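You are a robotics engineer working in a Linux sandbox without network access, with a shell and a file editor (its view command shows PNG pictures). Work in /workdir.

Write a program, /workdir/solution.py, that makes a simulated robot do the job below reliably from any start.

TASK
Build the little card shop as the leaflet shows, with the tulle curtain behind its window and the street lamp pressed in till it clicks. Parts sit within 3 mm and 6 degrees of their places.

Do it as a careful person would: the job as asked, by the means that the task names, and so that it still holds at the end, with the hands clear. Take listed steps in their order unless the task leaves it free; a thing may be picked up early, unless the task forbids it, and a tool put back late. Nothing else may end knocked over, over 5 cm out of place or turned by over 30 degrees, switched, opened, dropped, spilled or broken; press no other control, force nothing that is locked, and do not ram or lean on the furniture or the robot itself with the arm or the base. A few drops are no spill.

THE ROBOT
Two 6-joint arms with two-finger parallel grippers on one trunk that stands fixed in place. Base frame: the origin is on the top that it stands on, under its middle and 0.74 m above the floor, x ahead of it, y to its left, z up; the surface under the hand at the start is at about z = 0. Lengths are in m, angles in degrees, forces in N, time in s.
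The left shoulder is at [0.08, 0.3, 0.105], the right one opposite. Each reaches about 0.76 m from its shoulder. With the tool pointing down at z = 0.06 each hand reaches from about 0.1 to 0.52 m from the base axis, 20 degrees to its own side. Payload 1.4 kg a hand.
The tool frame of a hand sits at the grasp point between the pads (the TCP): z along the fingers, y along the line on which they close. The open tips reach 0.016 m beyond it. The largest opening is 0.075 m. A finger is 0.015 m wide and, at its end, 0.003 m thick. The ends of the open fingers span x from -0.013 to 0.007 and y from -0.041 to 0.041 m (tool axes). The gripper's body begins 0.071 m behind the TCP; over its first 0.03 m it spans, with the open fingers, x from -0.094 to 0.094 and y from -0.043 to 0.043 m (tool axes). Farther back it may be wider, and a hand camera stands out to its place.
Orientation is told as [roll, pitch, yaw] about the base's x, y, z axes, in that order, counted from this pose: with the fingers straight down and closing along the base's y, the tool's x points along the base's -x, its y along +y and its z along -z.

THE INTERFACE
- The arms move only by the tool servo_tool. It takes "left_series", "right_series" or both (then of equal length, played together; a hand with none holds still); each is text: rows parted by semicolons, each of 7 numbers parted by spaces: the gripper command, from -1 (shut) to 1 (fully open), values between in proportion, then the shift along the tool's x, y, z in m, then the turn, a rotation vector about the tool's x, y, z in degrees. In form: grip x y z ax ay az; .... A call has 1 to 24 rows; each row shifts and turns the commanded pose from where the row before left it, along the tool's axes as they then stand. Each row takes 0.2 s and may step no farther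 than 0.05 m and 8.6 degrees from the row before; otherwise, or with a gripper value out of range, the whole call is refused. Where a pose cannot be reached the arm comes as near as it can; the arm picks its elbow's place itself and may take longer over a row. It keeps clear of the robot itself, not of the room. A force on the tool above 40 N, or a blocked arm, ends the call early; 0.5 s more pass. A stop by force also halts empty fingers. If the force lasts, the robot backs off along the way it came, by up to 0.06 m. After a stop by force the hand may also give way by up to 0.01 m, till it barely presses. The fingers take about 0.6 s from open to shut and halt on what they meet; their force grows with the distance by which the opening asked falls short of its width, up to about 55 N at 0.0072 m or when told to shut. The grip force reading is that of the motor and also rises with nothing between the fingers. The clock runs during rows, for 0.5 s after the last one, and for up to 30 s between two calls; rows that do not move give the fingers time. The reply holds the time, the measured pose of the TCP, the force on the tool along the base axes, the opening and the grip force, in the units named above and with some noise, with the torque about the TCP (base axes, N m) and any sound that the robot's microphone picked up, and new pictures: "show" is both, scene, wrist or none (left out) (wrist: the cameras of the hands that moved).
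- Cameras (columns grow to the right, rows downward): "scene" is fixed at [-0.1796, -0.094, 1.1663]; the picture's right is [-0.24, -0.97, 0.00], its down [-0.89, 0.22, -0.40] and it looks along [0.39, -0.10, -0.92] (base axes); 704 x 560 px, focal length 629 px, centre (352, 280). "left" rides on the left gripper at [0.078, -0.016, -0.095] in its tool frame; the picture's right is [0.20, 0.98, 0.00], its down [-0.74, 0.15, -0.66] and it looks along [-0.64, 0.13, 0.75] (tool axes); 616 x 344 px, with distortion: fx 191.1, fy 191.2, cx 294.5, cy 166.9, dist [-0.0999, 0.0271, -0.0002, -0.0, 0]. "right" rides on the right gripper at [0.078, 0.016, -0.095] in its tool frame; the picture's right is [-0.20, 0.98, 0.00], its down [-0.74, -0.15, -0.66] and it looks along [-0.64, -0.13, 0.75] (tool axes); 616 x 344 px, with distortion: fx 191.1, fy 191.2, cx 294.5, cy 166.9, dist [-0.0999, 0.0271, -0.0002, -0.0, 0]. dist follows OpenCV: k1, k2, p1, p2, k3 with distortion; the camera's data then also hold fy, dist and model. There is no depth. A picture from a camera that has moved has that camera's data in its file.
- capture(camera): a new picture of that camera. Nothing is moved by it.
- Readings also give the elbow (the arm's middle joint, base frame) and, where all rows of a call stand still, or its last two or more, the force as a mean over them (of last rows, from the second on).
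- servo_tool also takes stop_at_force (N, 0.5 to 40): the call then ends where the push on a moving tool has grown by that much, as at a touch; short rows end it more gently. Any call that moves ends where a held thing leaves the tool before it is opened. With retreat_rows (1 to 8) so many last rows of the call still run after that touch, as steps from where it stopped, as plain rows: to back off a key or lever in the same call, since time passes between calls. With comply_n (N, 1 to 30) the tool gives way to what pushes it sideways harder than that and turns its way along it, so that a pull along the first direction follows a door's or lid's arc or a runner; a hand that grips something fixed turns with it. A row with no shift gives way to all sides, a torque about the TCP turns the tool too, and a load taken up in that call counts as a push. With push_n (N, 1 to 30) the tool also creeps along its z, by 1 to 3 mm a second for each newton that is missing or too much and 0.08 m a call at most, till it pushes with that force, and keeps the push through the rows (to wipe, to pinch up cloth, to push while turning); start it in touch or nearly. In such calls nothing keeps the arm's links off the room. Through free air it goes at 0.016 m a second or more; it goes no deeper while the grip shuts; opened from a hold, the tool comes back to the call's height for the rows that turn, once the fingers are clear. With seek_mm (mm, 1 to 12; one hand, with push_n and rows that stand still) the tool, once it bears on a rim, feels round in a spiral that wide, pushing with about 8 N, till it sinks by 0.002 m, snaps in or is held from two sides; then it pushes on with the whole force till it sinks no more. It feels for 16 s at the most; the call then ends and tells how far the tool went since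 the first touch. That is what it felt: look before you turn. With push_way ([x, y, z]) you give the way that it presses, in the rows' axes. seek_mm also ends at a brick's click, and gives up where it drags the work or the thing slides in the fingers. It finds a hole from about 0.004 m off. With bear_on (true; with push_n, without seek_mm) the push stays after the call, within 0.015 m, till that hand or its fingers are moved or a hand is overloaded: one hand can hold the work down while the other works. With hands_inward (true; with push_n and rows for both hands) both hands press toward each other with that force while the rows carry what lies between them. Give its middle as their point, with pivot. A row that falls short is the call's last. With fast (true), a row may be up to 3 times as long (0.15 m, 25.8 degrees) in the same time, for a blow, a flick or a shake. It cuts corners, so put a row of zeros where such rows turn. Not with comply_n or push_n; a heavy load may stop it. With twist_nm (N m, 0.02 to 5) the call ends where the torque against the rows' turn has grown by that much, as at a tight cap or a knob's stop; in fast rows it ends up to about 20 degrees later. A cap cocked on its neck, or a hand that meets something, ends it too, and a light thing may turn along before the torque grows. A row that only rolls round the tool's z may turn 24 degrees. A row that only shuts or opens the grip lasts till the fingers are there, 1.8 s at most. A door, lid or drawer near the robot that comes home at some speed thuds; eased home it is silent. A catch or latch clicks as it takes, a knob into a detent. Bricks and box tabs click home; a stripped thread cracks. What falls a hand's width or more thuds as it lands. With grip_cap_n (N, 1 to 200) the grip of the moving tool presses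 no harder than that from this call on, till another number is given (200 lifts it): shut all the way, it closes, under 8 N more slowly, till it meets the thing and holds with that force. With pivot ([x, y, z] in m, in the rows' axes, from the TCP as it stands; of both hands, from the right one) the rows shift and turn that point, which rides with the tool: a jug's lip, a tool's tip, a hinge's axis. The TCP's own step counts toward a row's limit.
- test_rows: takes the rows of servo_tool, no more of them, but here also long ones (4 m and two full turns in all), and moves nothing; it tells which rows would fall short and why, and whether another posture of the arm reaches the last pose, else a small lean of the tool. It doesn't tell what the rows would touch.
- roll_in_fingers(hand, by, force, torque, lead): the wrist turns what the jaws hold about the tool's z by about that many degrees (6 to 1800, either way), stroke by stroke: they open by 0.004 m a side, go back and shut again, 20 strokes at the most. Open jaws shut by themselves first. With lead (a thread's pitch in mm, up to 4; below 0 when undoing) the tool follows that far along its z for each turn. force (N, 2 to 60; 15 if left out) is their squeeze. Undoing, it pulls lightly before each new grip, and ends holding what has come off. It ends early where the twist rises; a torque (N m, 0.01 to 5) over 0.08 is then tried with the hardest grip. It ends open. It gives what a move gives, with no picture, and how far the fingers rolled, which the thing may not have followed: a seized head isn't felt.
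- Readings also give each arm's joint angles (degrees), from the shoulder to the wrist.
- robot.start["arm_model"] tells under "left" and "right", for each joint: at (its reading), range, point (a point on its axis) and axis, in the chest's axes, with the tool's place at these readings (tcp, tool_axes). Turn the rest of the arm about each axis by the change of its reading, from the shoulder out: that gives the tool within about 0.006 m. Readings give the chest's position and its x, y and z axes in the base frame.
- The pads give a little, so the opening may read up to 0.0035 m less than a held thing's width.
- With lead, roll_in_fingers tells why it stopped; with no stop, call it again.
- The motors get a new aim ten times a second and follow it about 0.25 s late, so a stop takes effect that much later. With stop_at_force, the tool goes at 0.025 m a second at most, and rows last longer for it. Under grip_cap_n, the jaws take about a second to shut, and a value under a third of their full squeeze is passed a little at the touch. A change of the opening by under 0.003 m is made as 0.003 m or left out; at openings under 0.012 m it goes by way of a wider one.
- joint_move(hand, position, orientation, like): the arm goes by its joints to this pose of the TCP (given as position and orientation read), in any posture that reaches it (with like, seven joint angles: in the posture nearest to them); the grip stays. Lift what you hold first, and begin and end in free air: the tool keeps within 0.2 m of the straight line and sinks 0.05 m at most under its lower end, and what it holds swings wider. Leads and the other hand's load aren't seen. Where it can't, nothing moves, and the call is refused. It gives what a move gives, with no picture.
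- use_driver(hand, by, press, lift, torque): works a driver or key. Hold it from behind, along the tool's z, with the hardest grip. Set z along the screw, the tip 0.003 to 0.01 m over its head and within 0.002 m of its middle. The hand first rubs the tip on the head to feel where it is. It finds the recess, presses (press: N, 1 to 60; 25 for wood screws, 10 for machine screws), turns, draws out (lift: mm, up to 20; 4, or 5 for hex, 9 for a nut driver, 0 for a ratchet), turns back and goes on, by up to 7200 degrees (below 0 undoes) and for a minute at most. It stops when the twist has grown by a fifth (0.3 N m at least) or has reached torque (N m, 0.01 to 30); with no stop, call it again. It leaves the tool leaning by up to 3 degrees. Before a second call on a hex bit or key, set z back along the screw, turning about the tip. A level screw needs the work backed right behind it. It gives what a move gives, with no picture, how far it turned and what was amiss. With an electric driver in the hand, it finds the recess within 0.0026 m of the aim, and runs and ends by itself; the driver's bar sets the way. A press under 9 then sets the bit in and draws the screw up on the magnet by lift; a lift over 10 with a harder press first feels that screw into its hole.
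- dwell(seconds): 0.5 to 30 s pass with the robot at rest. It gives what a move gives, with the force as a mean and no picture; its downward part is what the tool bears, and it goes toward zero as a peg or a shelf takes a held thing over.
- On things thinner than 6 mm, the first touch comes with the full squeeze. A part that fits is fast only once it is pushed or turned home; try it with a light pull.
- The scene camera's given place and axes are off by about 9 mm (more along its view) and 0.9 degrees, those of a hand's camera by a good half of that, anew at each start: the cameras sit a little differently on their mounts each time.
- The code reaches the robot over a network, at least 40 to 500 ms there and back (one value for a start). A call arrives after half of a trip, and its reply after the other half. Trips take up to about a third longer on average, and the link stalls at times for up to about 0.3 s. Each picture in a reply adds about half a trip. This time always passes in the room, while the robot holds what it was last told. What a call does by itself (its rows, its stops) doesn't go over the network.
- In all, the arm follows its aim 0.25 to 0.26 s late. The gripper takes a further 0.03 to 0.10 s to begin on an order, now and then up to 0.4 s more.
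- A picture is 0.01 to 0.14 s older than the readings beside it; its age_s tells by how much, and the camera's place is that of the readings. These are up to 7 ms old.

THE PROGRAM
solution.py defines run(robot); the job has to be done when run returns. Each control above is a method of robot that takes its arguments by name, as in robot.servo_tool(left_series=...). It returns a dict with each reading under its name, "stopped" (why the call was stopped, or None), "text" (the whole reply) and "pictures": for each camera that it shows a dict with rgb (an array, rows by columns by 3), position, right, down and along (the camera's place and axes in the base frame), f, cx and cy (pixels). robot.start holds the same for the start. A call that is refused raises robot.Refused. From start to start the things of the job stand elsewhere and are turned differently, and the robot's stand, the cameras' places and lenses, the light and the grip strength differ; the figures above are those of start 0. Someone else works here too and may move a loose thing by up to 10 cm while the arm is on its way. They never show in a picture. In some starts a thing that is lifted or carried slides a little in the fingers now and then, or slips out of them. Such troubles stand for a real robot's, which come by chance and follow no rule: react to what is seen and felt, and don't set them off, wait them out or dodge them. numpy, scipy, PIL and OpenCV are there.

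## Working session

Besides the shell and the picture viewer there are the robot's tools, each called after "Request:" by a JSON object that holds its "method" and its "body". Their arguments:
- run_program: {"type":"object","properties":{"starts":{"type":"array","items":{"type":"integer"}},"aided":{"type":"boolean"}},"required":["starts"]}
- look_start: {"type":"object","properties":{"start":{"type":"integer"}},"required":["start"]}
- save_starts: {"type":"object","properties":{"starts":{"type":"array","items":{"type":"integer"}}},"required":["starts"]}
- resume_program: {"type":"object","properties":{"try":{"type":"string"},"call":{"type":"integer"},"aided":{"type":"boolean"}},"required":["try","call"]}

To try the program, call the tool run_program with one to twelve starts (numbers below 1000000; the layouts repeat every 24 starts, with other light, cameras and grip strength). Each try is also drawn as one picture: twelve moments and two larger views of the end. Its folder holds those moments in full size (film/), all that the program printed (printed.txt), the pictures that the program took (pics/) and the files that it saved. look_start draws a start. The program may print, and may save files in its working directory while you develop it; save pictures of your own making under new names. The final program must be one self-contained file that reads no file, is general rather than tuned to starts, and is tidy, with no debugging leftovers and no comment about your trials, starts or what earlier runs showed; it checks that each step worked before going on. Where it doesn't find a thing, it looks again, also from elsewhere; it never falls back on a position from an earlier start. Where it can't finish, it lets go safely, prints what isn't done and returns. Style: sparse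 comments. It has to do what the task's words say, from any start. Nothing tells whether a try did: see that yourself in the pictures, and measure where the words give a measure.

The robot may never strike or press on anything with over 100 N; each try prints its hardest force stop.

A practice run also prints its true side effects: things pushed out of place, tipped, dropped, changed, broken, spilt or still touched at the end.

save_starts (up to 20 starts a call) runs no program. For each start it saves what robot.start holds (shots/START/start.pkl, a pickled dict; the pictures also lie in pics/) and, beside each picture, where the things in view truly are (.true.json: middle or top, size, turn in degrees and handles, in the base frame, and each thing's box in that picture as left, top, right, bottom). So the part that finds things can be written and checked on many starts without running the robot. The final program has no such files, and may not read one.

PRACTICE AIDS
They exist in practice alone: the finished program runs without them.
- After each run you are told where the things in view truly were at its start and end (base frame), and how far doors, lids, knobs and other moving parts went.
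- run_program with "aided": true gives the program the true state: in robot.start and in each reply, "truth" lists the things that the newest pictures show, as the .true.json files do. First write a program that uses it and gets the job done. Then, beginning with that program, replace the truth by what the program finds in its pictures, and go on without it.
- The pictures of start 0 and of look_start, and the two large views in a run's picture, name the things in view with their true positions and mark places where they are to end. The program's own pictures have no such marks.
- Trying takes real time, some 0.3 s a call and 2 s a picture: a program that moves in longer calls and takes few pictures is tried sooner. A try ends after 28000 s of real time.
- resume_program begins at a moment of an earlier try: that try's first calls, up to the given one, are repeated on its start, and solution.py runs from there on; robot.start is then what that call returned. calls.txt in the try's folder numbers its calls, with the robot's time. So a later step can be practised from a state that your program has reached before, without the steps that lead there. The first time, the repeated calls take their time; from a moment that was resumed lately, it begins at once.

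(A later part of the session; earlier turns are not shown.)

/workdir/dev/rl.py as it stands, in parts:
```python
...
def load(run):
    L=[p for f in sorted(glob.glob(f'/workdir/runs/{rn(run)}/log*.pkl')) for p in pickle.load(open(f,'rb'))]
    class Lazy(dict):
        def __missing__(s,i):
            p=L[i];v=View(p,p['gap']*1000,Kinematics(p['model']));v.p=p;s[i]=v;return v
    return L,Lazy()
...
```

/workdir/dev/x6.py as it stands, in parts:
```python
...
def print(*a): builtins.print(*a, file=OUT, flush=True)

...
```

```bash
cd /workdir && sed -n 1,110p solution.py; echo ...; tail -130 solution.py
```

```text
"""Builds the little card shop with the right arm and its hand camera.

Lengths are in mm and angles in degrees; poses are 4x4 matrices.
"""
import contextlib
import functools
import itertools
import math
import re

import cv2
import numpy as np
from scipy.optimize import least_squares
from scipy.spatial import cKDTree
from scipy.spatial.transform import Rotation


# ---------------------------------------------------------------- poses

EYE = np.eye(4)


def shift(x=0., y=0., z=0.):
    x, y, z = np.broadcast_arrays(x, y, z)
    T = np.tile(np.eye(4), x.shape + (1, 1))
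    T[..., :3, 3] = np.stack([x, y, z], -1)
    return T


def turn(axis, angle):
    a = np.radians(angle)
    i, j = {'x': (1, 2), 'y': (2, 0), 'z': (0, 1)}[axis]
    T = np.tile(np.eye(4), np.shape(a) + (1, 1))
    T[..., i, i] = T[..., j, j] = np.cos(a)
    T[..., j, i], T[..., i, j] = np.sin(a), -np.sin(a)
    return T


def frame(v):
    """Pose from a shift and a rotation vector."""
    v = np.asarray(v, float)
    T = shift(v[..., 0], v[..., 1], v[..., 2])
    R = Rotation.from_rotvec(v[..., 3:].reshape(-1, 3), degrees=True).as_matrix()
    T[..., :3, :3] = R.reshape(v.shape[:-1] + (3, 3))
    return T


def vector(T):
    w = Rotation.from_matrix(T[..., :3, :3].reshape(-1, 3, 3)).as_rotvec(degrees=True)
    return np.concatenate([T[..., :3, 3], w.reshape(T.shape[:-2] + (3,))], -1)


def inv(T):
    U = T.copy()
    U[..., :3, :3] = np.swapaxes(T[..., :3, :3], -1, -2)
    U[..., :3, 3] = -(U[..., :3, :3] @ T[..., :3, 3:])[..., 0]
    return U


def apply(T, X):
    """Points (n, 3) under one pose or a stack of poses."""
    return np.asarray(X, float) @ np.swapaxes(T[..., :3, :3], -1, -2) + T[..., None, :3, 3]


def unit(v):
    return v / (np.linalg.norm(v, axis=-1, keepdims=True) + 1e-12)


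def wrap(angle):
    return (angle + 180) % 360 - 180


def yaw_of(T):
    return np.degrees(np.arctan2(T[..., 1, 0], T[..., 0, 0]))


def tilt_of(T):
    return np.degrees(np.arccos(np.clip(T[..., 2, 2], -1, 1)))


def on_head(T):
    return tilt_of(T) > 135


def fallen(T):
    return tilt_of(T) > 25


def level(T, z):
    return shift(T[0, 3], T[1, 3], z) @ turn('z', yaw_of(T))


def grid(*axes):
    return np.stack(np.meshgrid(*axes, indexing='ij'), -1).reshape(-1, len(axes)).astype(float)


def span(reach, step):
    n = round(reach / step)
    return np.arange(-n, n + 1) * step


# ---------------------------------------------------------------- the arm

DOWN = turn('y', 180)
BASE = np.array([60., -300., 0.])
WRIST_TO_TCP = shift(44, 0, 166.3)
LOWEST = np.array([-148, -88, 27, -88, 2, -118.])
HIGHEST = np.array([173, 118, 175, 88, 178, 118.])
MOUNT = np.array([[-.20277, -.73895, -.64252, 76.71], [.97923, -.15286, -.13323, 16.4],
                  [.00023, -.65619, .7546, -93.86], [0, 0, 0, 1]])
...
            part.put(part.pose @ shift(off[0]), self.rack)
        elif leans or tilt_of(seen) > 6 or np.abs(off[:3]).max() > 3:
            print(f'The {part.name} does not stand right; it is taken again.')
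            part.seated, part.bias = False, np.clip(part.bias - .5 * np.sign(part.sway), -1.5, 1.5)
            if part.shape not in CARDS or np.abs(off[[0, 2, 4]]).max() > 3:
                part.put(part.pose @ frame(off * [1, 0, 1, 0, 1, 0]) if part.slot else seen, part.base)

    def lose(self, part):
        part.put(level(part.pose, 0))
        part.seated, part.dropped = False, True
        self.missing.append(part)

    def slipped(self, part):
        """A part that slips out right over its slot or socket has most likely fallen into it."""
        self.load = None
        for site in (self.site, self.origin):
            if site.host and np.linalg.norm((part.pose - site.pose)[:2, 3]) < 12:
                part.base, part.local = site.host, site.local
                part.seated = site is self.site and site.host is part.home.host and part.shape is not POT
                return self.unchecked.append(part)
        self.lose(part)

    def recover(self, trouble):
        """Gets the hand clear after trouble, and looks for what has gone astray."""
        arm, part = self.arm, self.load
        self.shaken = True
        arm.ease()
        if part and arm.gap < self.grip / 2:
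            self.slipped(part)
        if not self.load and arm.opening == 0:
            arm.fingers(arm.gap + 11)
        if self.load and np.linalg.norm(self.offset()[:2]) < 12 and self.offset()[2] < self.site.depth:
            self.lower(self.site.depth + 6)
        self.rise()
        self.look_for_missing()
        if self.load:
            self.site = self.refuge(self.site) if isinstance(trouble, Astray) else self.refuge()

    def look_for_missing(self):
        while self.missing:
            self.find(self.missing[-1])
            self.roomy &= self.missing[-1] is not self.plinth
            self.missing = [thing for thing in self.missing if thing is not self.missing[-1]]

    def advance(self, part):
        """Takes the next step with a part."""
        if self.missing:
            self.look_for_missing()
        elif self.load:
            self.set_in()
        elif self.unchecked:
            self.inspect(part)
            self.unchecked.remove(part)
        elif self.shaken and part.shape in (FRONT_WALL, ROOF):
            self.unchecked, self.shaken = [card for card in self.parts if card.seated and card.shape in CARDS], False
        elif not self.roomy and not any(other.seated and other.slot for other in self.parts):
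            self.roomy = True
            self.make_room()
        elif self.covers(part):
            self.fetch(self.covers(part)[-1], away=True)
        else:
            self.fetch(part)

    def due(self):
        """The part to be worked on next, or None when all is done."""
        for part in self.parts:
            part.seated &= part.shape is not LAMP or self.arm.clicked
        return next(filter(None, [self.load, *self.unchecked, *(part for part in self.parts if not part.seated)]), None)

    def work(self, due):
        """Works on the parts that due() names, and deals with trouble a few times for each."""
        troubles, pending = [], None
        for _ in range(250):
            part = due()
            if not part:
                return
            try:
                if pending:
                    self.recover(pending)
                    pending = None
                else:
                    self.grasp = self.grasp if self.load else None
                    self.advance(part)
            except Trouble as trouble:
                print(f'Trouble with the {part.name}: {trouble}.')
                troubles, pending = troubles + [part], trouble
                if isinstance(trouble, Astray):
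                    self.missing.append(trouble.thing)
                if self.grasp is not None:
                    part.failures.append(self.grasp)
                if troubles.count(part) > 9:
                    break
        raise Trouble(f'the {part.name} could not be set in')

    def review(self):
        """Steps back and looks at the finished shop from its front."""
        views = self.circle_round(apply(self.plinth.pose, [(0, -26, 72)])[0], 2, 240, 340)
        if not self.locate(self.plinth, views, 4.5, 2):
            raise Trouble('the shop does not look as it should')

    def let_go(self):
        """Sets down what the hand still holds, and gets the hand clear."""
        if self.load:
            self.missing = []
            with contextlib.suppress(Trouble):
                self.recover(None)
                self.work(lambda: self.load)
        if self.load:
            with contextlib.suppress(Trouble):
                self.arm.go([self.carry_to(shift(z=-h) @ self.load.pose) for h in np.arange(4, self.load.pose[2, 3] + 6, 4)],
                            free=False, stop_at_force=6)
            self.arm.fingers(self.grip + 11)
            self.load = None
        self.rise()


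def run(robot):
    builder = Builder(robot)
    try:
        builder.survey()
        builder.work(builder.due)
        builder.review()
        print('The shop is built.')
    except Exception as trouble:
        print(f'Stopping: {trouble}.')
        builder.let_go()
    undone = [part.name for part in builder.parts if not part.seated or part in builder.unchecked]
    if undone:
        print(f'Not done: {", ".join(undone)}.')
```

```bash
cd /workdir && ls -t dev | head -8; echo; wc -l runs/083_start174/solution.py; diff <(cat solution.py) runs/083_start174/solution.py | tail -90; echo; for d in runs/07[6-9]* runs/080* runs/08[23]*; do echo "== $d $(stat -c %y $d/solution.py | cut -c12-19) $(stat -c %y $d/film.png | cut -c12-19)"; cat $d/printed.txt | cut -c1-420; done; echo; for d in runs/074* runs/075* runs/081*; do echo "$d $(tail -1 $d/calls.txt) | $(tail -1 $d/printed.txt)"; done
```

```text
x18.py
tmp
fin.py
chk.py
x10.py
_state.py
off.py
inj.sh

2295 runs/083_start174/solution.py
> def true_in_plinth(name, near=None):
>     P = TRUTH['shop plinth'][0][0]
>     l = [(vector(inv(P) @ T)[[0, 1, 2, 5]], t['tilt']) for T, t in TRUTH.get(NAMES[name], [])]
>     return l if near is None or not l else min(l, key=lambda x: np.linalg.norm(x[0][:2] - near[:2, 3]))
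> 
> 
> def extra(r):
>     return [l[:230] for l in r['text'].split('\n') if not l.startswith(('left', 'chest', 'right_', 't:', 'truth', 'right joints'))]
> 
> 
> CALLS = []; STATES = {}; RESUME = None; COUNT = [0]
> 
> 
> class Spy:
>     def __init__(self, robot): self._r = robot
>     def __getattr__(self, k):
>         f = getattr(self._r, k)
>         if k not in ('servo_tool', 'capture', 'joint_move', 'dwell', 'test_rows'): return f
>         def g(**kw):
>             COUNT[0] += 1
>             r = f(**kw)
>             if k not in ('capture', 'test_rows'):
>                 CALLS.append(dict(n=COUNT[0], kind=k, tag=TAG[0], t=r['t'], force=r['right_ft_force'], torque=r['right_wrist_torque'], gap=r['right_finger_gap'], extra=extra(r), stopped=r['stopped'],
>                                   joints=r['right_joint angles'], opts={a: v for a, v in kw.items() if a != 'right_series'}))
>                 if r['stopped'] or CALLS[-1]['extra']: print('   !! call', COUNT[0], r['stopped'], CALLS[-1]['extra'])
>             return r
>         return g
> 
> 
> _send = Arm.send
> def _send2(self, path, **o):
>     r = _send(self, path, **o); CALLS[-1].update(aim=self.aim.copy(), q=self.q.copy(), sag=self.sag.copy())
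>     return r
> Arm.send = _send2
> 
> 
> def snapshot(b):
>     a = b.arm
>     STATES[COUNT[0]] = pickle.loads(pickle.dumps(dict(n=COUNT[0], tag=TAG[0], model=a.model.values, arm={k: getattr(a, k) for k in ('aim', 'sag', 'opening', 'in_step', 'clicked')}, load=b.load and b.load.name,
>         b={k: v for k, v in vars(b).items() if k in ('shown', 'grip', 'margin', 'grasp', 'twist', 'shaken', 'roomy')}, unchecked=[p.name for p in b.unchecked], imprint=vars(b.imprint) if b.load else None, flags={t.name: (t.seated, t.dropped, t.sway, t.bias, t.settings) for t in b.parts}, truth=TRUTH,
>         things={t.name: ('arm' if t.base is a else t.base and t.base.name, t.local) for t in [b.plinth, b.rack] + b.parts},
>         site=b.load and (b.site.host and b.site.host.name, b.site.mouth, b.site.depth, b.site.attitude))))
>     return COUNT[0]
> 
> 
> def restore(b, S):
>     a = b.arm; a.model = Kinematics(S['model']); vars(a).update(S['arm']); vars(b).update(S['b']); COUNT[0] = S['n']; TRUTH.update(S['truth'])
>     by = {t.name: t for t in [b.plinth, b.rack] + b.parts}; by['arm'] = a; by[None] = None
>     for n, (base, local) in S['things'].items(): by[n].base, by[n].local = by[base], local
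>     if S['site']: b.site = Site(by[S['site'][0]], *S['site'][1:])
>     b.load = by[S['load']]; b.unchecked = [by[n] for n in S.get('unchecked', [])]
>     for n, f in S['flags'].items(): by[n].seated, by[n].dropped, by[n].sway, by[n].bias, by[n].settings = f
>     b.origin = Site(None, (0, 0, 0), 0)
>     if b.load: b.imprint = Imprint.__new__(Imprint); vars(b.imprint).update(S['imprint'])
> 
> 
> def save():
>     for i in range(0, min(len(LOG), 500), 50): pickle.dump(LOG[i:i + 50], open('log%03d.pkl' % i, 'wb'))
>     pickle.dump((CALLS, STATES), open('calls.pkl', 'wb'))
> 
> 
> def run(robot):
>     b = Builder(Spy(robot)); B[0] = b
>     note_truth(robot.start); b.arm.look()
>     r = robot.capture(camera='scene'); note_truth(r)
>     b.plinth.put(level(TRUTH['shop plinth'][0][0], 0))
>     for p in b.parts:
>         p.base, p.local = p.home.host, p.home.local
>     b.margin = 30
>     seen = {}
>     def collect():
>         P = TRUTH['shop plinth'][0][0]
>         for p in b.parts:
>             want = inv(b.plinth.pose) @ p.home.pose; want[2, 3] -= 2.5 * (p.home.host is not b.plinth)
>             t = true_in_plinth(p.name, want)
>             if len(t) and np.linalg.norm((t[0] - vector(want)[[0, 1, 2, 5]])[:2]) < 30:
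>                 e = t[0] - vector(want)[[0, 1, 2, 5]]; m = 360 / p.turns
>                 seen[p.name] = (np.linalg.norm(e[:3]), 0 if p.round else abs((e[3] + m / 2) % m - m / 2), t[1])
>     collect()
>     b.arm.set_aim()
>     for target in [(0, -26, 60), (-38, -26, 50), (26, -26, 60), (0, 20, 150), (0, 20, 150), (-80, 20, 60), (80, 20, 60), (0, 70, 60)]:
>         if len(seen) == len(b.parts): break
>         q = b.viewpoints(apply(b.plinth.pose, [target])[0], 200, 420, 30)
>         for stop in spread_out(q, 3) if len(q) else ():
>             try:
>                 b.tour([stop]); collect()
>             except Trouble as e:
>                 print('trouble', e)
>     print('seen', len(seen), 'unseen', [p.name for p in b.parts if p.name not in seen])
>     print(' | '.join('%s %.1f/%.0f/%s' % (n, *v) for n, v in seen.items()))

== runs/076_start170 07:03:10 00:00:00
Traceback (most recent call last):
  File "solution.py", line 2291, in run
    b.tour([stop]); collect()
    ~~~~~~^^^^^^^^
  File "solution.py", line 1352, in tour
    self.travel(stops.pop(np.abs(stops - self.arm.q).max(1).argmin()))
    ~~~~~~~~~~~^^^^^^^^^^^^^^^^^^^^^^^^^^^^^^^^^^^^^^^^^^^^^^^^^^^^^^^
  File "solution.py", line 1311, in travel
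    self.arm.go(self.space().route(self.arm.q, q, self.ceiling()))
    ~~~~~~~~~~~^^^^^^^^^^^^^^^^^^^^^^^^^^^^^^^^^^^^^^^^^^^^^^^^^^^
  File "solution.py", line 1023, in go
    if self.send(path - self.sag + LAG * np.clip(steps / .12, -1, 1), **options) and free:
       ~~~~~~~~~^^^^^^^^^^^^^^^^^^^^^^^^^^^^^^^^^^^^^^^^^^^^^^^^^^^^^^^^^^^^^^^^
  File "solution.py", line 2237, in _send2
    r = _send(self, path, **o); CALLS[-1].update(aim=self.aim.copy(), q=self.q.copy(), sag=self.sag.copy())
                                ~~~~~^^^^
IndexError: list index out of range
== runs/077_start162 07:17:54 00:00:00
seen 14 unseen []
counter 1.0/0/0 | dress form 0.0/0/0 | curtain 1.0/1/0 | rear wall 1.4/0/0 | left wall 1.0/0/0 | right wall 0.0/0/0 | gate 0.0/1/0 | front wall 1.0/0/0 | left pot 0.0/0/0 | right pot 1.0/0/0 | lamp 0.0/0/0 | roof 1.0/1/0 | chimney 1.5/1/0 | sign 1.5/2/0
== runs/078_start163 07:29:49 00:00:00
Traceback (most recent call last):
  File "solution.py", line 2291, in run
    b.tour([stop]); collect()
    ~~~~~~^^^^^^^^
  File "solution.py", line 1352, in tour
    self.travel(stops.pop(np.abs(stops - self.arm.q).max(1).argmin()))
    ~~~~~~~~~~~^^^^^^^^^^^^^^^^^^^^^^^^^^^^^^^^^^^^^^^^^^^^^^^^^^^^^^^
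  File "solution.py", line 1310, in travel
    self.rise()
    ~~~~~~~~~^^
  File "solution.py", line 1305, in rise
    self.arm.go(path[1:])
    ~~~~~~~~~~~^^^^^^^^^^
  File "solution.py", line 1023, in go
    if self.send(path - self.sag + LAG * np.clip(steps / .12, -1, 1), **options) and free:
       ~~~~~~~~~^^^^^^^^^^^^^^^^^^^^^^^^^^^^^^^^^^^^^^^^^^^^^^^^^^^^^^^^^^^^^^^^
  File "solution.py", line 2237, in _send2
    r = _send(self, path, **o); CALLS[-1].update(aim=self.aim.copy(), q=self.q.copy(), sag=self.sag.copy())
                                ~~~~~^^^^
IndexError: list index out of range
== runs/079_start163 07:44:28 00:00:00
seen 14 unseen []
curtain 0.3/1/0 | left wall 0.2/0/0 | front wall 0.1/0/0 | left pot 0.3/0/0 | right pot 0.3/0/0 | lamp 0.2/0/0 | roof 0.3/1/0 | chimney 0.6/1/0 | sign 1.3/1/0 | gate 0.9/1/0 | dress form 0.3/0/0 | right wall 0.6/0/0 | counter 0.8/1/0 | rear wall 0.9/0/0
== runs/080_start170 07:46:35 00:00:00
seen 13 unseen ['counter']
right wall 0.2/0/0 | gate 0.7/2/0 | front wall 1.5/0/0 | left pot 0.7/0/0 | right pot 0.5/0/0 | lamp 0.9/0/0 | roof 0.8/1/0 | chimney 1.8/1/0 | sign 0.5/2/0 | dress form 0.7/0/0 | curtain 0.8/0/0 | left wall 1.7/0/0 | rear wall 1.7/0/0
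== runs/082_start179 08:16:59 00:00:00
   !! call 2 None ['stops so far: 2, the hardest at 40 N']
   !! call 3 None ['stops so far: 2, the hardest at 40 N']
   !! call 4 None ['stops so far: 2, the hardest at 40 N']
   !! call 5 None ['stops so far: 2, the hardest at 40 N']
   !! call 7 None ['stops so far: 2, the hardest at 40 N']
   !! call 9 None ['stops so far: 2, the hardest at 40 N']
   !! call 11 None ['stops so far: 2, the hardest at 40 N']
   !! call 13 None ['stops so far: 2, the hardest at 40 N']
   !! call 14 None ['stops so far: 2, the hardest at 40 N']
   !! call 15 None ['stops so far: 2, the hardest at 40 N']
   !! call 17 None ['stops so far: 2, the hardest at 40 N']
   !! call 18 None ['stops so far: 2, the hardest at 40 N']
seen 14 unseen []
counter 0.8/0/0 | dress form 1.1/0/0 | curtain 0.3/1/0 | rear wall 0.5/0/0 | right wall 0.6/0/0 | gate 0.5/1/0 | front wall 0.9/0/0 | left pot 1.3/0/0 | right pot 1.2/0/0 | lamp 1.5/0/0 | roof 0.7/1/0 | chimney 1.2/1/0 | sign 1.0/1/0 | left wall 1.2/0/0
== runs/083_start174 08:37:56 00:00:00
seen 14 unseen []
counter 0.0/0/0 | dress form 1.0/0/0 | curtain 0.0/1/0 | rear wall 0.0/0/0 | left wall 0.0/0/0 | right wall 0.0/0/0 | gate 0.0/1/0 | front wall 0.0/0/0 | left pot 0.0/0/0 | right pot 0.0/0/0 | lamp 0.0/0/0 | roof 1.0/1/0 | chimney 1.1/2/0 | sign 1.1/2/0

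runs/074_start156 970 1571.4 s capture | The shop is built.
runs/074_start157 1042 1539.2 s capture | The shop is built.
runs/074_start158 816 1303.3 s capture | The shop is built.
runs/074_start159 714 1019.6 s capture | The shop is built.
runs/074_start160 826 1503.2 s capture | The shop is built.
runs/074_start161 720 1087.9 s capture | The shop is built.
runs/074_start162 775 1190.2 s capture | The shop is built.
runs/074_start163 694 1159.7 s capture | The shop is built.
runs/075_start164 826 1334.1 s capture | The shop is built.
runs/075_start165 925 1843.8 s capture | The shop is built.
runs/075_start167 782 1177.7 s capture | The shop is built.
runs/075_start168 816 1303.1 s capture | The shop is built.
runs/075_start169 838 1190.4 s capture | The shop is built.
runs/075_start170 960 1392.2 s capture | The shop is built.
runs/075_start171 678 1221.0 s capture | The shop is built.
runs/075_start172 1390 1377.2 s capture | The shop is built.
runs/081_start173 845 1296.2 s capture | The shop is built.
runs/081_start174 672 1176.7 s capture | The shop is built.
runs/081_start175 787 1210.2 s capture | The shop is built.
runs/081_start176 1058 2039.8 s capture | The shop is built.
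runs/081_start177 996 1535.5 s capture | The shop is built.
runs/081_start178 702 1035.6 s capture | The shop is built.
runs/081_start179 1189 1862.8 s capture | The shop is built.
runs/081_start190 1062 1553.6 s capture | The shop is built.
```

```bash
cd /workdir && cp solution.py dev/solution_final.py && cp runs/083_start174/solution.py solution.py && md5sum dev/solution_final.py
```

```text
a9723672c52ad343530238619861d373  dev/solution_final.py
```

Request:
{"method": "resume_program", "body": {"try": "081_start190", "call": 1062, "aided": true}}

```text
start 190: the program ran to its end; ended at 1574 s after 12 calls; force stops 1, the hardest at 40 N; side effects: none; picture: runs/084_start190/film.png
truly, at the start (base frame, m): shop plinth middle [0.349, -0.503, 0.051], turned -67.0 degrees; striped rear wall middle [0.443, -0.27, 0.048], turned -91.0 degrees; short side wall middle [0.274, -0.308, 0.048], turned -91.0 degrees; short side wall middle [0.331, -0.229, 0.048], turned -91.0 degrees; shop front wall middle [0.387, -0.269, 0.048], turned -91.0 degrees; tulle curtain middle [0.218, -0.307, 0.045], turned -91.0 degrees; arched gate middle [0.218, -0.217, 0.04], turned -91.0 degrees; little dress form middle [0.173, -0.736, 0.035], turned 47.0 degrees; little shop counter middle [0.014, -0.796, 0.017], turned 36.0 degrees; little rose pot middle [0.107, -0.539, 0.016], turned 146.0 degrees; little rose pot middle [0.316, -0.863, 0.016], turned -178.0 degrees; lattice roof middle [0.361, -0.741, 0.023], turned -92.0 degrees; roof sign middle [0.274, -0.223, 0.024], turned -91.0 degrees; brick chimney middle [0.244, -0.685, 0.017], turned 101.0 degrees; little street lamp middle [0.146, -0.829, 0.038], turned 77.0 degrees; slotted panel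 stand middle [0.329, -0.269, 0.009], turned -91.0 degrees
truly, at the end (base frame, m): shop plinth middle [0.349, -0.502, 0.051], turned -67.0 degrees; short side wall middle [0.396, -0.561, 0.058], turned 23.0 degrees; short side wall middle [0.34, -0.428, 0.058], turned -157.0 degrees; shop front wall middle [0.329, -0.51, 0.058], turned -67.0 degrees; tulle curtain middle [0.352, -0.529, 0.047], turned 113.0 degrees; arched gate middle [0.298, -0.481, 0.042], turned 112.0 degrees; little rose pot middle [0.297, -0.53, 0.024], turned 65.0 degrees; little rose pot middle [0.313, -0.567, 0.024], turned -92.0 degrees; lattice roof middle [0.367, -0.493, 0.118], turned -66.0 degrees; roof sign middle [0.36, -0.478, 0.149], turned 115.0 degrees; brick chimney middle [0.381, -0.525, 0.148], turned 114.0 degrees; pink house page middle [0.37, 0.415, 0.005], turned -88.0 degrees; scrapbook leaflet middle [0.579, 0.28, 0.133], turned -90.0 degrees; blue house page middle [0.37, 0.145, 0.005], turned -92.0 degrees; back cover middle [0.23, 0.28, 0.035], turned -90.0 degrees; card shop leaflet middle [0.591, -0.527, 0.133], turned -87.0 degrees
   !! call 2 None ['stops so far: 1, the hardest at 40 N']
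   !! call 3 None ['stops so far: 1, the hardest at 40 N']
   !! call 4 None ['stops so far: 1, the hardest at 40 N']
   !! call 6 None ['stops so far: 1, the hardest at 40 N']
   !! call 7 None ['stops so far: 1, the hardest at 40 N']
   !! call 8 None ['stops so far: 1, the hardest at 40 N']
   !! call 10 None ['stops so far: 1, the hardest at 40 N']
seen 14 unseen []
counter 0.4/0/0 | dress form 0.5/0/0 | curtain 0.2/0/0 | rear wall 0.2/0/0 | left wall 0.7/0/0 | gate 1.3/1/0 | front wall 0.6/0/0 | left pot 1.0/0/0 | right pot 0.6/0/0 | lamp 0.9/0/0 | roof 1.3/1/0 | chimney 1.5/1/0 | sign 1.9/2/0 | right wall 0.7/0/0
```

Request:
{"method": "resume_program", "body": {"try": "081_start176", "call": 1058, "aided": true}}

```text
start 176: the program ran to its end; ended at 2043 s after 3 calls; force stops 0; side effects: none; picture: runs/085_start176/film.png
truly, at the start (base frame, m): shop plinth middle [0.331, -0.431, 0.051], turned -6.0 degrees; striped rear wall middle [0.435, -0.175, 0.048], turned -90.0 degrees; short side wall middle [0.267, -0.215, 0.048], turned -90.0 degrees; short side wall middle [0.323, -0.135, 0.048], turned -90.0 degrees; shop front wall middle [0.379, -0.175, 0.048], turned -90.0 degrees; tulle curtain middle [0.211, -0.215, 0.045], turned -90.0 degrees; arched gate middle [0.21, -0.125, 0.04], turned -90.0 degrees; little dress form middle [0.099, -0.497, 0.035], turned -52.0 degrees; little shop counter middle [0.056, -0.584, 0.017], turned 4.0 degrees; little rose pot middle [0.355, -0.295, 0.016], turned -101.0 degrees; little rose pot middle [0.188, -0.522, 0.016], turned 76.0 degrees; lattice roof middle [0.381, -0.678, 0.023], turned -81.0 degrees; roof sign middle [0.266, -0.13, 0.024], turned -90.0 degrees; brick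 chimney middle [0.242, -0.647, 0.017], turned 78.0 degrees; little street lamp middle [0.158, -0.689, 0.038], turned 80.0 degrees; blue house page middle [0.37, 0.245, 0.005], turned -92.0 degrees
truly, at the end (base frame, m): shop plinth middle [0.331, -0.43, 0.051], turned -6.0 degrees; shop front wall middle [0.328, -0.452, 0.058], turned -6.0 degrees; tulle curtain middle [0.356, -0.441, 0.047], turned 175.0 degrees; arched gate middle [0.289, -0.465, 0.042], turned 173.0 degrees; little dress form middle [0.358, -0.419, 0.043], turned -87.0 degrees; little shop counter middle [0.301, -0.393, 0.025], turned 175.0 degrees; little rose pot middle [0.371, -0.493, 0.024], turned 73.0 degrees; little rose pot middle [0.331, -0.488, 0.024], turned 56.0 degrees; lattice roof middle [0.334, -0.41, 0.118], turned -5.0 degrees; roof sign middle [0.318, -0.409, 0.149], turned 176.0 degrees; brick chimney middle [0.369, -0.413, 0.148], turned 175.0 degrees; little street lamp middle [0.246, -0.482, 0.046], turned -35.0 degrees; blue house page middle [0.37, 0.245, 0.005], turned -92.0 degrees; scrapbook leaflet middle [0.579, 0.38, 0.133], turned -90.0 degrees; back cover middle [0.23, 0.38, 0.035], turned -90.0 degrees; card shop leaflet middle [0.591, -0.456, 0.133], turned -90.0 degrees
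seen 14 unseen []
counter 0.5/1/0 | dress form 0.4/0/0 | curtain 0.3/1/0 | rear wall 0.8/0/0 | left wall 0.7/0/0 | right wall 0.5/0/0 | gate 0.2/1/0 | front wall 0.7/0/0 | left pot 0.3/0/0 | right pot 0.6/0/0 | lamp 1.1/0/0 | roof 0.9/1/0 | chimney 1.4/1/0 | sign 1.1/2/0
```

Request:
{"method": "resume_program", "body": {"try": "081_start177", "call": 996, "aided": true}}

```text
start 177: the program ran to its end; ended at 1537 s after 3 calls; force stops 0; side effects: none; picture: runs/086_start177/film.png
truly, at the start (base frame, m): shop plinth middle [0.214, -0.43, 0.051], turned 85.0 degrees; striped rear wall middle [0.422, -0.192, 0.048], turned -83.0 degrees; short side wall middle [0.26, -0.251, 0.048], turned -83.0 degrees; short side wall middle [0.306, -0.165, 0.048], turned -83.0 degrees; shop front wall middle [0.367, -0.199, 0.048], turned -83.0 degrees; tulle curtain middle [0.204, -0.258, 0.045], turned -83.0 degrees; arched gate middle [0.193, -0.168, 0.04], turned -83.0 degrees; little dress form middle [0.432, -0.353, 0.035], turned 96.0 degrees; little shop counter middle [0.253, -0.611, 0.017], turned 20.0 degrees; little rose pot middle [0.388, -0.504, 0.016], turned 126.0 degrees; little rose pot middle [0.193, -0.672, 0.016], turned -58.0 degrees; lattice roof middle [0.377, -0.656, 0.023], turned 96.0 degrees; roof sign middle [0.249, -0.167, 0.024], turned -83.0 degrees; brick chimney middle [0.106, -0.619, 0.017], turned 105.0 degrees; little street lamp middle [0.237, -0.72, 0.038], turned 117.0 degrees; blue house page middle [0.37, 0.245, 0.005], turned -92.0 degrees
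truly, at the end (base frame, m): shop plinth middle [0.212, -0.429, 0.051], turned 88.0 degrees; shop front wall middle [0.234, -0.43, 0.058], turned 88.0 degrees; tulle curtain middle [0.221, -0.403, 0.047], turned -92.0 degrees; arched gate middle [0.251, -0.468, 0.042], turned 89.0 degrees; little rose pot middle [0.272, -0.385, 0.024], turned 48.0 degrees; little rose pot middle [0.27, -0.425, 0.024], turned 120.0 degrees; lattice roof middle [0.192, -0.428, 0.118], turned 86.0 degrees; roof sign middle [0.191, -0.444, 0.149], turned 86.0 degrees; brick chimney middle [0.194, -0.393, 0.148], turned -93.0 degrees; little street lamp middle [0.269, -0.511, 0.046], turned 34.0 degrees; blue house page middle [0.37, 0.245, 0.005], turned -92.0 degrees; scrapbook leaflet middle [0.579, 0.38, 0.133], turned -90.0 degrees; back cover middle [0.23, 0.38, 0.035], turned -90.0 degrees; shop-front cover middle [0.218, 0.2, 0.006], turned -88.0 degrees; pink house page middle [0.37, 0.515, 0.005], turned -88.0 degrees; brass thumb nut middle [0.27, 0.08, 0.006], turned 90.0 degrees
seen 14 unseen []
counter 0.8/0/0 | dress form 0.5/0/0 | curtain 0.3/0/0 | rear wall 2.1/0/0 | left wall 0.6/0/0 | right wall 2.0/0/0 | gate 1.4/1/2 | front wall 0.2/0/0 | left pot 0.2/0/0 | right pot 0.4/0/0 | lamp 0.2/0/0 | roof 0.3/2/0 | chimney 1.0/1/0 | sign 0.7/2/0
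```

Request:
{"method": "resume_program", "body": {"try": "081_start178", "call": 702, "aided": true}}

```text
start 178: the program ran to its end; ended at 1037 s after 3 calls; force stops 0; side effects: none; picture: runs/087_start178/film.png
truly, at the start (base frame, m): shop plinth middle [0.335, -0.303, 0.051], turned -83.0 degrees; striped rear wall middle [0.404, -0.082, 0.048], turned -90.0 degrees; short side wall middle [0.236, -0.123, 0.048], turned -90.0 degrees; short side wall middle [0.292, -0.043, 0.048], turned -90.0 degrees; shop front wall middle [0.348, -0.083, 0.048], turned -90.0 degrees; tulle curtain middle [0.18, -0.123, 0.045], turned -90.0 degrees; arched gate middle [0.178, -0.033, 0.04], turned -90.0 degrees; little dress form middle [0.134, -0.412, 0.035], turned -51.0 degrees; little shop counter middle [0.229, -0.509, 0.017], turned 165.0 degrees; little rose pot middle [0.108, -0.644, 0.016], turned 75.0 degrees; little rose pot middle [0.172, -0.462, 0.016], turned -80.0 degrees; lattice roof middle [0.384, -0.57, 0.023], turned -81.0 degrees; roof sign middle [0.234, -0.038, 0.024], turned -90.0 degrees; brick chimney middle [0.205, -0.397, 0.017], turned -136.0 degrees; little street lamp middle [0.277, -0.634, 0.038], turned 67.0 degrees; blue house page middle [0.37, 0.345, 0.005], turned -92.0 degrees
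truly, at the end (base frame, m): shop plinth middle [0.335, -0.302, 0.051], turned -84.0 degrees; striped rear wall middle [0.397, -0.296, 0.058], turned -84.0 degrees; shop front wall middle [0.313, -0.304, 0.058], turned -84.0 degrees; tulle curtain middle [0.33, -0.329, 0.047], turned 95.0 degrees; arched gate middle [0.292, -0.268, 0.042], turned 97.0 degrees; little rose pot middle [0.283, -0.354, 0.024], turned 113.0 degrees; little rose pot middle [0.278, -0.314, 0.024], turned 121.0 degrees; lattice roof middle [0.355, -0.301, 0.118], turned -85.0 degrees; roof sign middle [0.354, -0.284, 0.149], turned -85.0 degrees; brick chimney middle [0.358, -0.336, 0.148], turned -175.0 degrees; little street lamp middle [0.267, -0.229, 0.046], turned -22.0 degrees; blue house page middle [0.37, 0.345, 0.005], turned -92.0 degrees; brass thumb nut middle [0.27, 0.18, 0.006], turned 90.0 degrees; shop-front cover middle [0.218, 0.3, 0.006], turned -88.0 degrees; wooden spacer bead middle [0.218, 0.19, 0.005], turned 90.0 degrees; brass thumb nut middle [0.27, 0.124, 0.006], turned 90.0 degrees
seen 14 unseen []
counter 0.5/0/0 | dress form 0.7/0/0 | curtain 0.4/1/0 | rear wall 0.6/0/0 | left wall 0.8/0/0 | right wall 0.6/0/0 | gate 0.4/1/0 | front wall 0.3/0/0 | left pot 0.1/0/0 | right pot 0.9/0/0 | lamp 0.3/0/0 | roof 1.1/1/0 | chimney 1.5/1/0 | sign 0.9/1/0
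```

Request:
{"method": "resume_program", "body": {"try": "081_start175", "call": 787, "aided": true}}

```text
start 175: the program ran to its end; ended at 1211 s after 3 calls; force stops 0; side effects: none; picture: runs/088_start175/film.png
truly, at the start (base frame, m): shop plinth middle [0.277, -0.409, 0.051], turned -91.0 degrees; striped rear wall middle [0.441, -0.2, 0.048], turned -90.0 degrees; short side wall middle [0.273, -0.24, 0.048], turned -90.0 degrees; short side wall middle [0.329, -0.16, 0.048], turned -90.0 degrees; shop front wall middle [0.385, -0.2, 0.048], turned -90.0 degrees; tulle curtain middle [0.217, -0.24, 0.045], turned -90.0 degrees; arched gate middle [0.215, -0.15, 0.04], turned -90.0 degrees; little dress form middle [0.254, -0.595, 0.035], turned 125.0 degrees; little shop counter middle [0.142, -0.502, 0.017], turned -58.0 degrees; little rose pot middle [0.352, -0.561, 0.016], turned -112.0 degrees; little rose pot middle [0.399, -0.486, 0.016], turned -54.0 degrees; lattice roof middle [0.365, -0.708, 0.023], turned -90.0 degrees; roof sign middle [0.271, -0.155, 0.024], turned -90.0 degrees; brick chimney middle [0.058, -0.53, 0.017], turned 61.0 degrees; little street lamp middle [0.219, -0.68, 0.038], turned 113.0 degrees; blue house page middle [0.37, 0.245, 0.005], turned -92.0 degrees
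truly, at the end (base frame, m): shop plinth middle [0.277, -0.409, 0.051], turned -91.0 degrees; short side wall middle [0.296, -0.482, 0.058], turned 179.0 degrees; short side wall middle [0.299, -0.337, 0.058], turned 179.0 degrees; shop front wall middle [0.256, -0.409, 0.058], turned -91.0 degrees; tulle curtain middle [0.269, -0.435, 0.047], turned 88.0 degrees; arched gate middle [0.239, -0.37, 0.042], turned 90.0 degrees; little dress form middle [0.291, -0.436, 0.043], turned 167.0 degrees; little rose pot middle [0.218, -0.454, 0.024], turned -128.0 degrees; little rose pot middle [0.219, -0.414, 0.024], turned -145.0 degrees; lattice roof middle [0.297, -0.409, 0.118], turned -92.0 degrees; roof sign middle [0.298, -0.393, 0.149], turned -93.0 degrees; brick chimney middle [0.295, -0.444, 0.148], turned 178.0 degrees; little street lamp middle [0.218, -0.328, 0.046], turned 38.0 degrees; blue house page middle [0.37, 0.245, 0.005], turned -92.0 degrees; scrapbook leaflet middle [0.579, 0.38, 0.133], turned -90.0 degrees; back cover middle [0.23, 0.38, 0.035], turned -90.0 degrees
seen 14 unseen []
counter 0.7/0/0 | dress form 0.9/0/0 | curtain 0.5/1/0 | rear wall 0.9/0/0 | left wall 0.8/0/0 | right wall 0.7/0/0 | gate 0.5/1/0 | front wall 1.1/0/0 | left pot 0.1/0/0 | right pot 0.2/0/0 | lamp 0.4/0/0 | roof 0.3/1/0 | chimney 1.5/1/0 | sign 0.9/2/0
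```

Request:
{"method": "resume_program", "body": {"try": "081_start173", "call": 845, "aided": true}}

```text
start 173: the program ran to its end; ended at 1297 s after 3 calls; force stops 0; side effects: none; picture: runs/089_start173/film.png
truly, at the start (base frame, m): shop plinth middle [0.273, -0.293, 0.051], turned -85.0 degrees; striped rear wall middle [0.441, -0.077, 0.048], turned -92.0 degrees; short side wall middle [0.272, -0.111, 0.048], turned -92.0 degrees; short side wall middle [0.331, -0.033, 0.048], turned -92.0 degrees; shop front wall middle [0.385, -0.075, 0.048], turned -92.0 degrees; tulle curtain middle [0.216, -0.11, 0.045], turned -92.0 degrees; arched gate middle [0.218, -0.02, 0.04], turned -92.0 degrees; little dress form middle [0.436, -0.237, 0.035], turned 81.0 degrees; little shop counter middle [0.036, -0.523, 0.017], turned 68.0 degrees; little rose pot middle [0.155, -0.595, 0.016], turned 168.0 degrees; little rose pot middle [0.155, -0.358, 0.016], turned -4.0 degrees; lattice roof middle [0.374, -0.571, 0.023], turned -94.0 degrees; roof sign middle [0.273, -0.026, 0.024], turned -92.0 degrees; brick chimney middle [0.444, -0.319, 0.017], turned -46.0 degrees; little street lamp middle [0.271, -0.547, 0.038], turned 110.0 degrees; blue house page middle [0.37, 0.345, 0.005], turned -92.0 degrees
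truly, at the end (base frame, m): shop plinth middle [0.273, -0.294, 0.051], turned -85.0 degrees; striped rear wall middle [0.335, -0.288, 0.058], turned 95.0 degrees; short side wall middle [0.299, -0.363, 0.058], turned -175.0 degrees; short side wall middle [0.286, -0.22, 0.058], turned -175.0 degrees; shop front wall middle [0.251, -0.295, 0.058], turned -85.0 degrees; tulle curtain middle [0.267, -0.32, 0.047], turned 95.0 degrees; arched gate middle [0.23, -0.26, 0.042], turned 94.0 degrees; little rose pot middle [0.215, -0.305, 0.024], turned -158.0 degrees; little rose pot middle [0.219, -0.344, 0.024], turned -60.0 degrees; lattice roof middle [0.292, -0.291, 0.118], turned -84.0 degrees; roof sign middle [0.291, -0.275, 0.149], turned -83.0 degrees; brick chimney middle [0.296, -0.326, 0.148], turned 6.0 degrees; little street lamp middle [0.206, -0.219, 0.046], turned -156.0 degrees; blue house page middle [0.37, 0.345, 0.005], turned -92.0 degrees; brass thumb nut middle [0.27, 0.18, 0.006], turned 90.0 degrees; shop-front cover middle [0.218, 0.3, 0.006], turned -88.0 degrees
seen 14 unseen []
counter 0.9/0/0 | dress form 1.4/0/0 | curtain 0.7/0/0 | rear wall 0.6/0/0 | left wall 0.8/0/0 | right wall 1.0/0/0 | gate 1.0/1/0 | front wall 0.9/0/0 | left pot 0.7/0/0 | right pot 0.9/0/0 | lamp 0.6/0/0 | roof 1.6/1/0 | chimney 1.2/1/0 | sign 1.5/2/0
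```

Request:
{"method": "resume_program", "body": {"try": "075_start172", "call": 1390, "aided": true}}

```text
start 172: the program ran to its end; ended at 1409 s after 13 calls; force stops 0; side effects: none; picture: runs/090_start172/film.png
truly, at the start (base frame, m): shop plinth middle [0.337, -0.335, 0.051], turned 175.0 degrees; striped rear wall middle [0.41, -0.138, 0.048], turned -95.0 degrees; short side wall middle [0.239, -0.164, 0.048], turned -95.0 degrees; short side wall middle [0.301, -0.089, 0.048], turned -95.0 degrees; shop front wall middle [0.354, -0.133, 0.048], turned -95.0 degrees; tulle curtain middle [0.183, -0.159, 0.045], turned -95.0 degrees; arched gate middle [0.189, -0.069, 0.04], turned -95.0 degrees; little dress form middle [0.095, -0.414, 0.035], turned 62.0 degrees; little shop counter middle [0.26, -0.564, 0.017], turned -137.0 degrees; little rose pot middle [0.145, -0.435, 0.016], turned -12.0 degrees; little rose pot middle [0.057, -0.574, 0.016], turned -46.0 degrees; lattice roof middle [0.374, -0.565, 0.023], turned 82.0 degrees; roof sign middle [0.245, -0.079, 0.024], turned -95.0 degrees; brick chimney middle [0.195, -0.534, 0.017], turned 122.0 degrees; little street lamp middle [0.194, -0.576, 0.038], turned 107.0 degrees; blue house page middle [0.37, 0.295, 0.005], turned -92.0 degrees
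truly, at the end (base frame, m): shop plinth middle [0.337, -0.335, 0.051], turned 174.0 degrees; striped rear wall middle [0.331, -0.397, 0.058], turned 174.0 degrees; short side wall middle [0.263, -0.349, 0.058], turned 85.0 degrees; short side wall middle [0.406, -0.362, 0.058], turned 84.0 degrees; shop front wall middle [0.338, -0.313, 0.058], turned 174.0 degrees; tulle curtain middle [0.312, -0.325, 0.047], turned 174.0 degrees; arched gate middle [0.378, -0.3, 0.042], turned 176.0 degrees; little dress form middle [0.309, -0.347, 0.043], turned 146.0 degrees; little rose pot middle [0.296, -0.274, 0.024], turned 118.0 degrees; little rose pot middle [0.337, -0.277, 0.024], turned -142.0 degrees; lattice roof middle [0.335, -0.355, 0.118], turned 173.0 degrees; roof sign middle [0.35, -0.357, 0.149], turned 172.0 degrees; brick chimney middle [0.3, -0.352, 0.148], turned 174.0 degrees; little street lamp middle [0.422, -0.283, 0.046], turned -93.0 degrees; blue house page middle [0.37, 0.295, 0.005], turned -92.0 degrees; shop-front cover middle [0.218, 0.25, 0.006], turned -88.0 degrees
seen 14 unseen []
counter 0.7/0/0 | dress form 1.0/0/0 | curtain 0.7/0/0 | rear wall 0.6/0/0 | right wall 1.7/1/0 | gate 0.9/2/0 | front wall 1.3/0/0 | left pot 0.3/0/0 | right pot 2.0/0/0 | lamp 1.1/0/0 | roof 0.1/1/0 | chimney 0.9/0/0 | sign 1.1/2/0 | left wall 0.7/0/0
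```

Request:
{"method": "resume_program", "body": {"try": "075_start171", "call": 678, "aided": true}}

```text
start 171: the program ran to its end; ended at 1224 s after 3 calls; force stops 0; side effects: none; picture: runs/091_start171/film.png
truly, at the start (base frame, m): shop plinth middle [0.2, -0.493, 0.051], turned 176.0 degrees; striped rear wall middle [0.435, -0.275, 0.048], turned -90.0 degrees; short side wall middle [0.267, -0.315, 0.048], turned -90.0 degrees; short side wall middle [0.323, -0.235, 0.048], turned -90.0 degrees; shop front wall middle [0.379, -0.275, 0.048], turned -90.0 degrees; tulle curtain middle [0.211, -0.315, 0.045], turned -90.0 degrees; arched gate middle [0.21, -0.225, 0.04], turned -90.0 degrees; little dress form middle [0.224, -0.716, 0.035], turned 14.0 degrees; little shop counter middle [0.321, -0.671, 0.017], turned -24.0 degrees; little rose pot middle [0.424, -0.438, 0.016], turned -68.0 degrees; little rose pot middle [0.432, -0.492, 0.016], turned -14.0 degrees; lattice roof middle [0.401, -0.835, 0.023], turned 90.0 degrees; roof sign middle [0.266, -0.23, 0.024], turned -90.0 degrees; brick chimney middle [0.096, -0.761, 0.017], turned 21.0 degrees; little street lamp middle [0.302, -0.727, 0.038], turned 119.0 degrees; slotted panel stand middle [0.322, -0.275, 0.009], turned -90.0 degrees
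truly, at the end (base frame, m): shop plinth middle [0.199, -0.493, 0.051], turned 176.0 degrees; striped rear wall middle [0.195, -0.555, 0.058], turned 176.0 degrees; short side wall middle [0.126, -0.508, 0.058], turned -94.0 degrees; short side wall middle [0.27, -0.519, 0.058], turned 86.0 degrees; shop front wall middle [0.202, -0.472, 0.058], turned 176.0 degrees; tulle curtain middle [0.174, -0.483, 0.047], turned -5.0 degrees; arched gate middle [0.241, -0.457, 0.042], turned 177.0 degrees; little dress form middle [0.173, -0.505, 0.043], turned -170.0 degrees; little shop counter middle [0.231, -0.529, 0.025], turned -4.0 degrees; little rose pot middle [0.198, -0.435, 0.024], turned -73.0 degrees; little rose pot middle [0.158, -0.432, 0.024], turned 177.0 degrees; lattice roof middle [0.199, -0.513, 0.118], turned 175.0 degrees; roof sign middle [0.215, -0.515, 0.149], turned -6.0 degrees; brick chimney middle [0.163, -0.51, 0.148], turned -5.0 degrees; little street lamp middle [0.284, -0.44, 0.046], turned 102.0 degrees; pink house page middle [0.37, 0.415, 0.005], turned -88.0 degrees
seen 14 unseen []
counter 0.5/0/0 | dress form 0.9/0/0 | curtain 0.4/1/0 | rear wall 0.4/0/0 | left wall 1.2/0/0 | right wall 0.2/0/0 | gate 1.4/1/0 | front wall 1.7/0/0 | left pot 1.0/0/0 | right pot 0.8/0/0 | lamp 1.6/0/0 | roof 1.4/1/0 | chimney 0.8/1/0 | sign 1.8/2/0
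```

```bash
cd /workdir && cp dev/solution_final.py solution.py && md5sum solution.py runs/081_start190/solution.py && python3 -c "import solution; print(callable(solution.run))" && grep -nE "turns|round=" solution.py | head -30; ls runs/081_start173/film; ls v | grep -i -E "leaf" | head; python3 - <<'E'
import json,glob
f=sorted(glob.glob('shots/0/pics/*scene*.true.json'))[0]
d=json.load(open(f))
for t in (d if isinstance(d,list) else d.get('things',d)):
    s=json.dumps(t)
    if any(k in s for k in ('chimney','rear wall','roof sign','gate','card shop leaflet','dress','counter')): print(s[:330])
E
```

```text
a9723672c52ad343530238619861d373  solution.py
a9723672c52ad343530238619861d373  runs/081_start190/solution.py
True
417:    """Something that rests on the table, on another thing or in the hand; turns: its symmetry."""
419:    def __init__(self, name, shape, turns=1):
420:        self.name, self.shape, self.turns, self.round = name, shape, turns, turns > 4
456:    def __init__(self, name, shape, turns, home, holds, slot=None):
457:        super().__init__(name, shape, turns)
684:        """The part's motion in the tool's frame: it slides mostly downward, and turns between the pads."""
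1060:        turns = np.degrees(np.degrees(force * down @ self.model.jacobian(self.q, point)[:3] / 1000) / STIFFNESS)
1061:        self.send(np.linspace(self.aim, self.q - self.sag + turns + LAG * np.clip(turns, -1, 1), 4)[1:])
1244:    same = (spin * part.turns % 360 == 0) & (np.abs(turn('z', spin) @ poses[i] - poses[j]).max((1, 2)) < .1)
1462:                A, circuit = shift(z=floor) @ A, 360 if fallen(A) else 1 if thing.round else 360 / thing.turns
1553:            # Wedging a card turns what it stands in.
1945:                     for spot in spots for yaw in range(0, 360 // part.turns, 180)]
1955:        poses = [turn('z', yaw) for yaw in np.arange(0, 1 if part.round else 360 / part.turns, 45)]
1988:                    for angle in np.arange(0, 360, 360 / part.turns)]
00_0s.png
01_39s.png
02_90s.png
03_150s.png
04_224s.png
05_308s.png
06_429s.png
07_596s.png
08_787s.png
09_973s.png
10_1141s.png
11_1296s.png
{"name": "striped rear wall", "centre": [0.426, -0.176, 0.048], "size": [0.137, 0.003, 0.084], "yaw": -84.0, "tilt": 2, "foot_top_z": [0.006, 0.09], "box": [278, 205, 345, 246]}
{"name": "arched gate", "centre": [0.197, -0.149, 0.04], "size": [0.04, 0.003, 0.068], "yaw": -84.0, "tilt": 0, "foot_top_z": [0.006, 0.074], "box": [317, 328, 338, 344]}
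{"name": "little dress form", "centre": [0.214, -0.752, 0.035], "size": [0.026, 0.026, 0.07], "yaw": -139.0, "tilt": 0, "foot_top_z": [0.0, 0.07], "box": [607, 246, 629, 268]}
{"name": "little shop counter", "centre": [0.105, -0.516, 0.017], "size": [0.038, 0.02, 0.034], "yaw": 70.0, "tilt": 0, "foot_top_z": [0.0, 0.034], "box": [513, 329, 538, 346]}
{"name": "roof sign", "centre": [0.253, -0.148, 0.024], "size": [0.056, 0.003, 0.036], "yaw": -84.0, "tilt": 0, "foot_top_z": [0.006, 0.042], "box": [306, 304, 334, 319]}
{"name": "brick chimney", "centre": [0.087, -0.613, 0.017], "size": [0.018, 0.018, 0.034], "yaw": 20.0, "tilt": 0, "foot_top_z": [0.0, 0.034], "box": [567, 325, 586, 343]}
```

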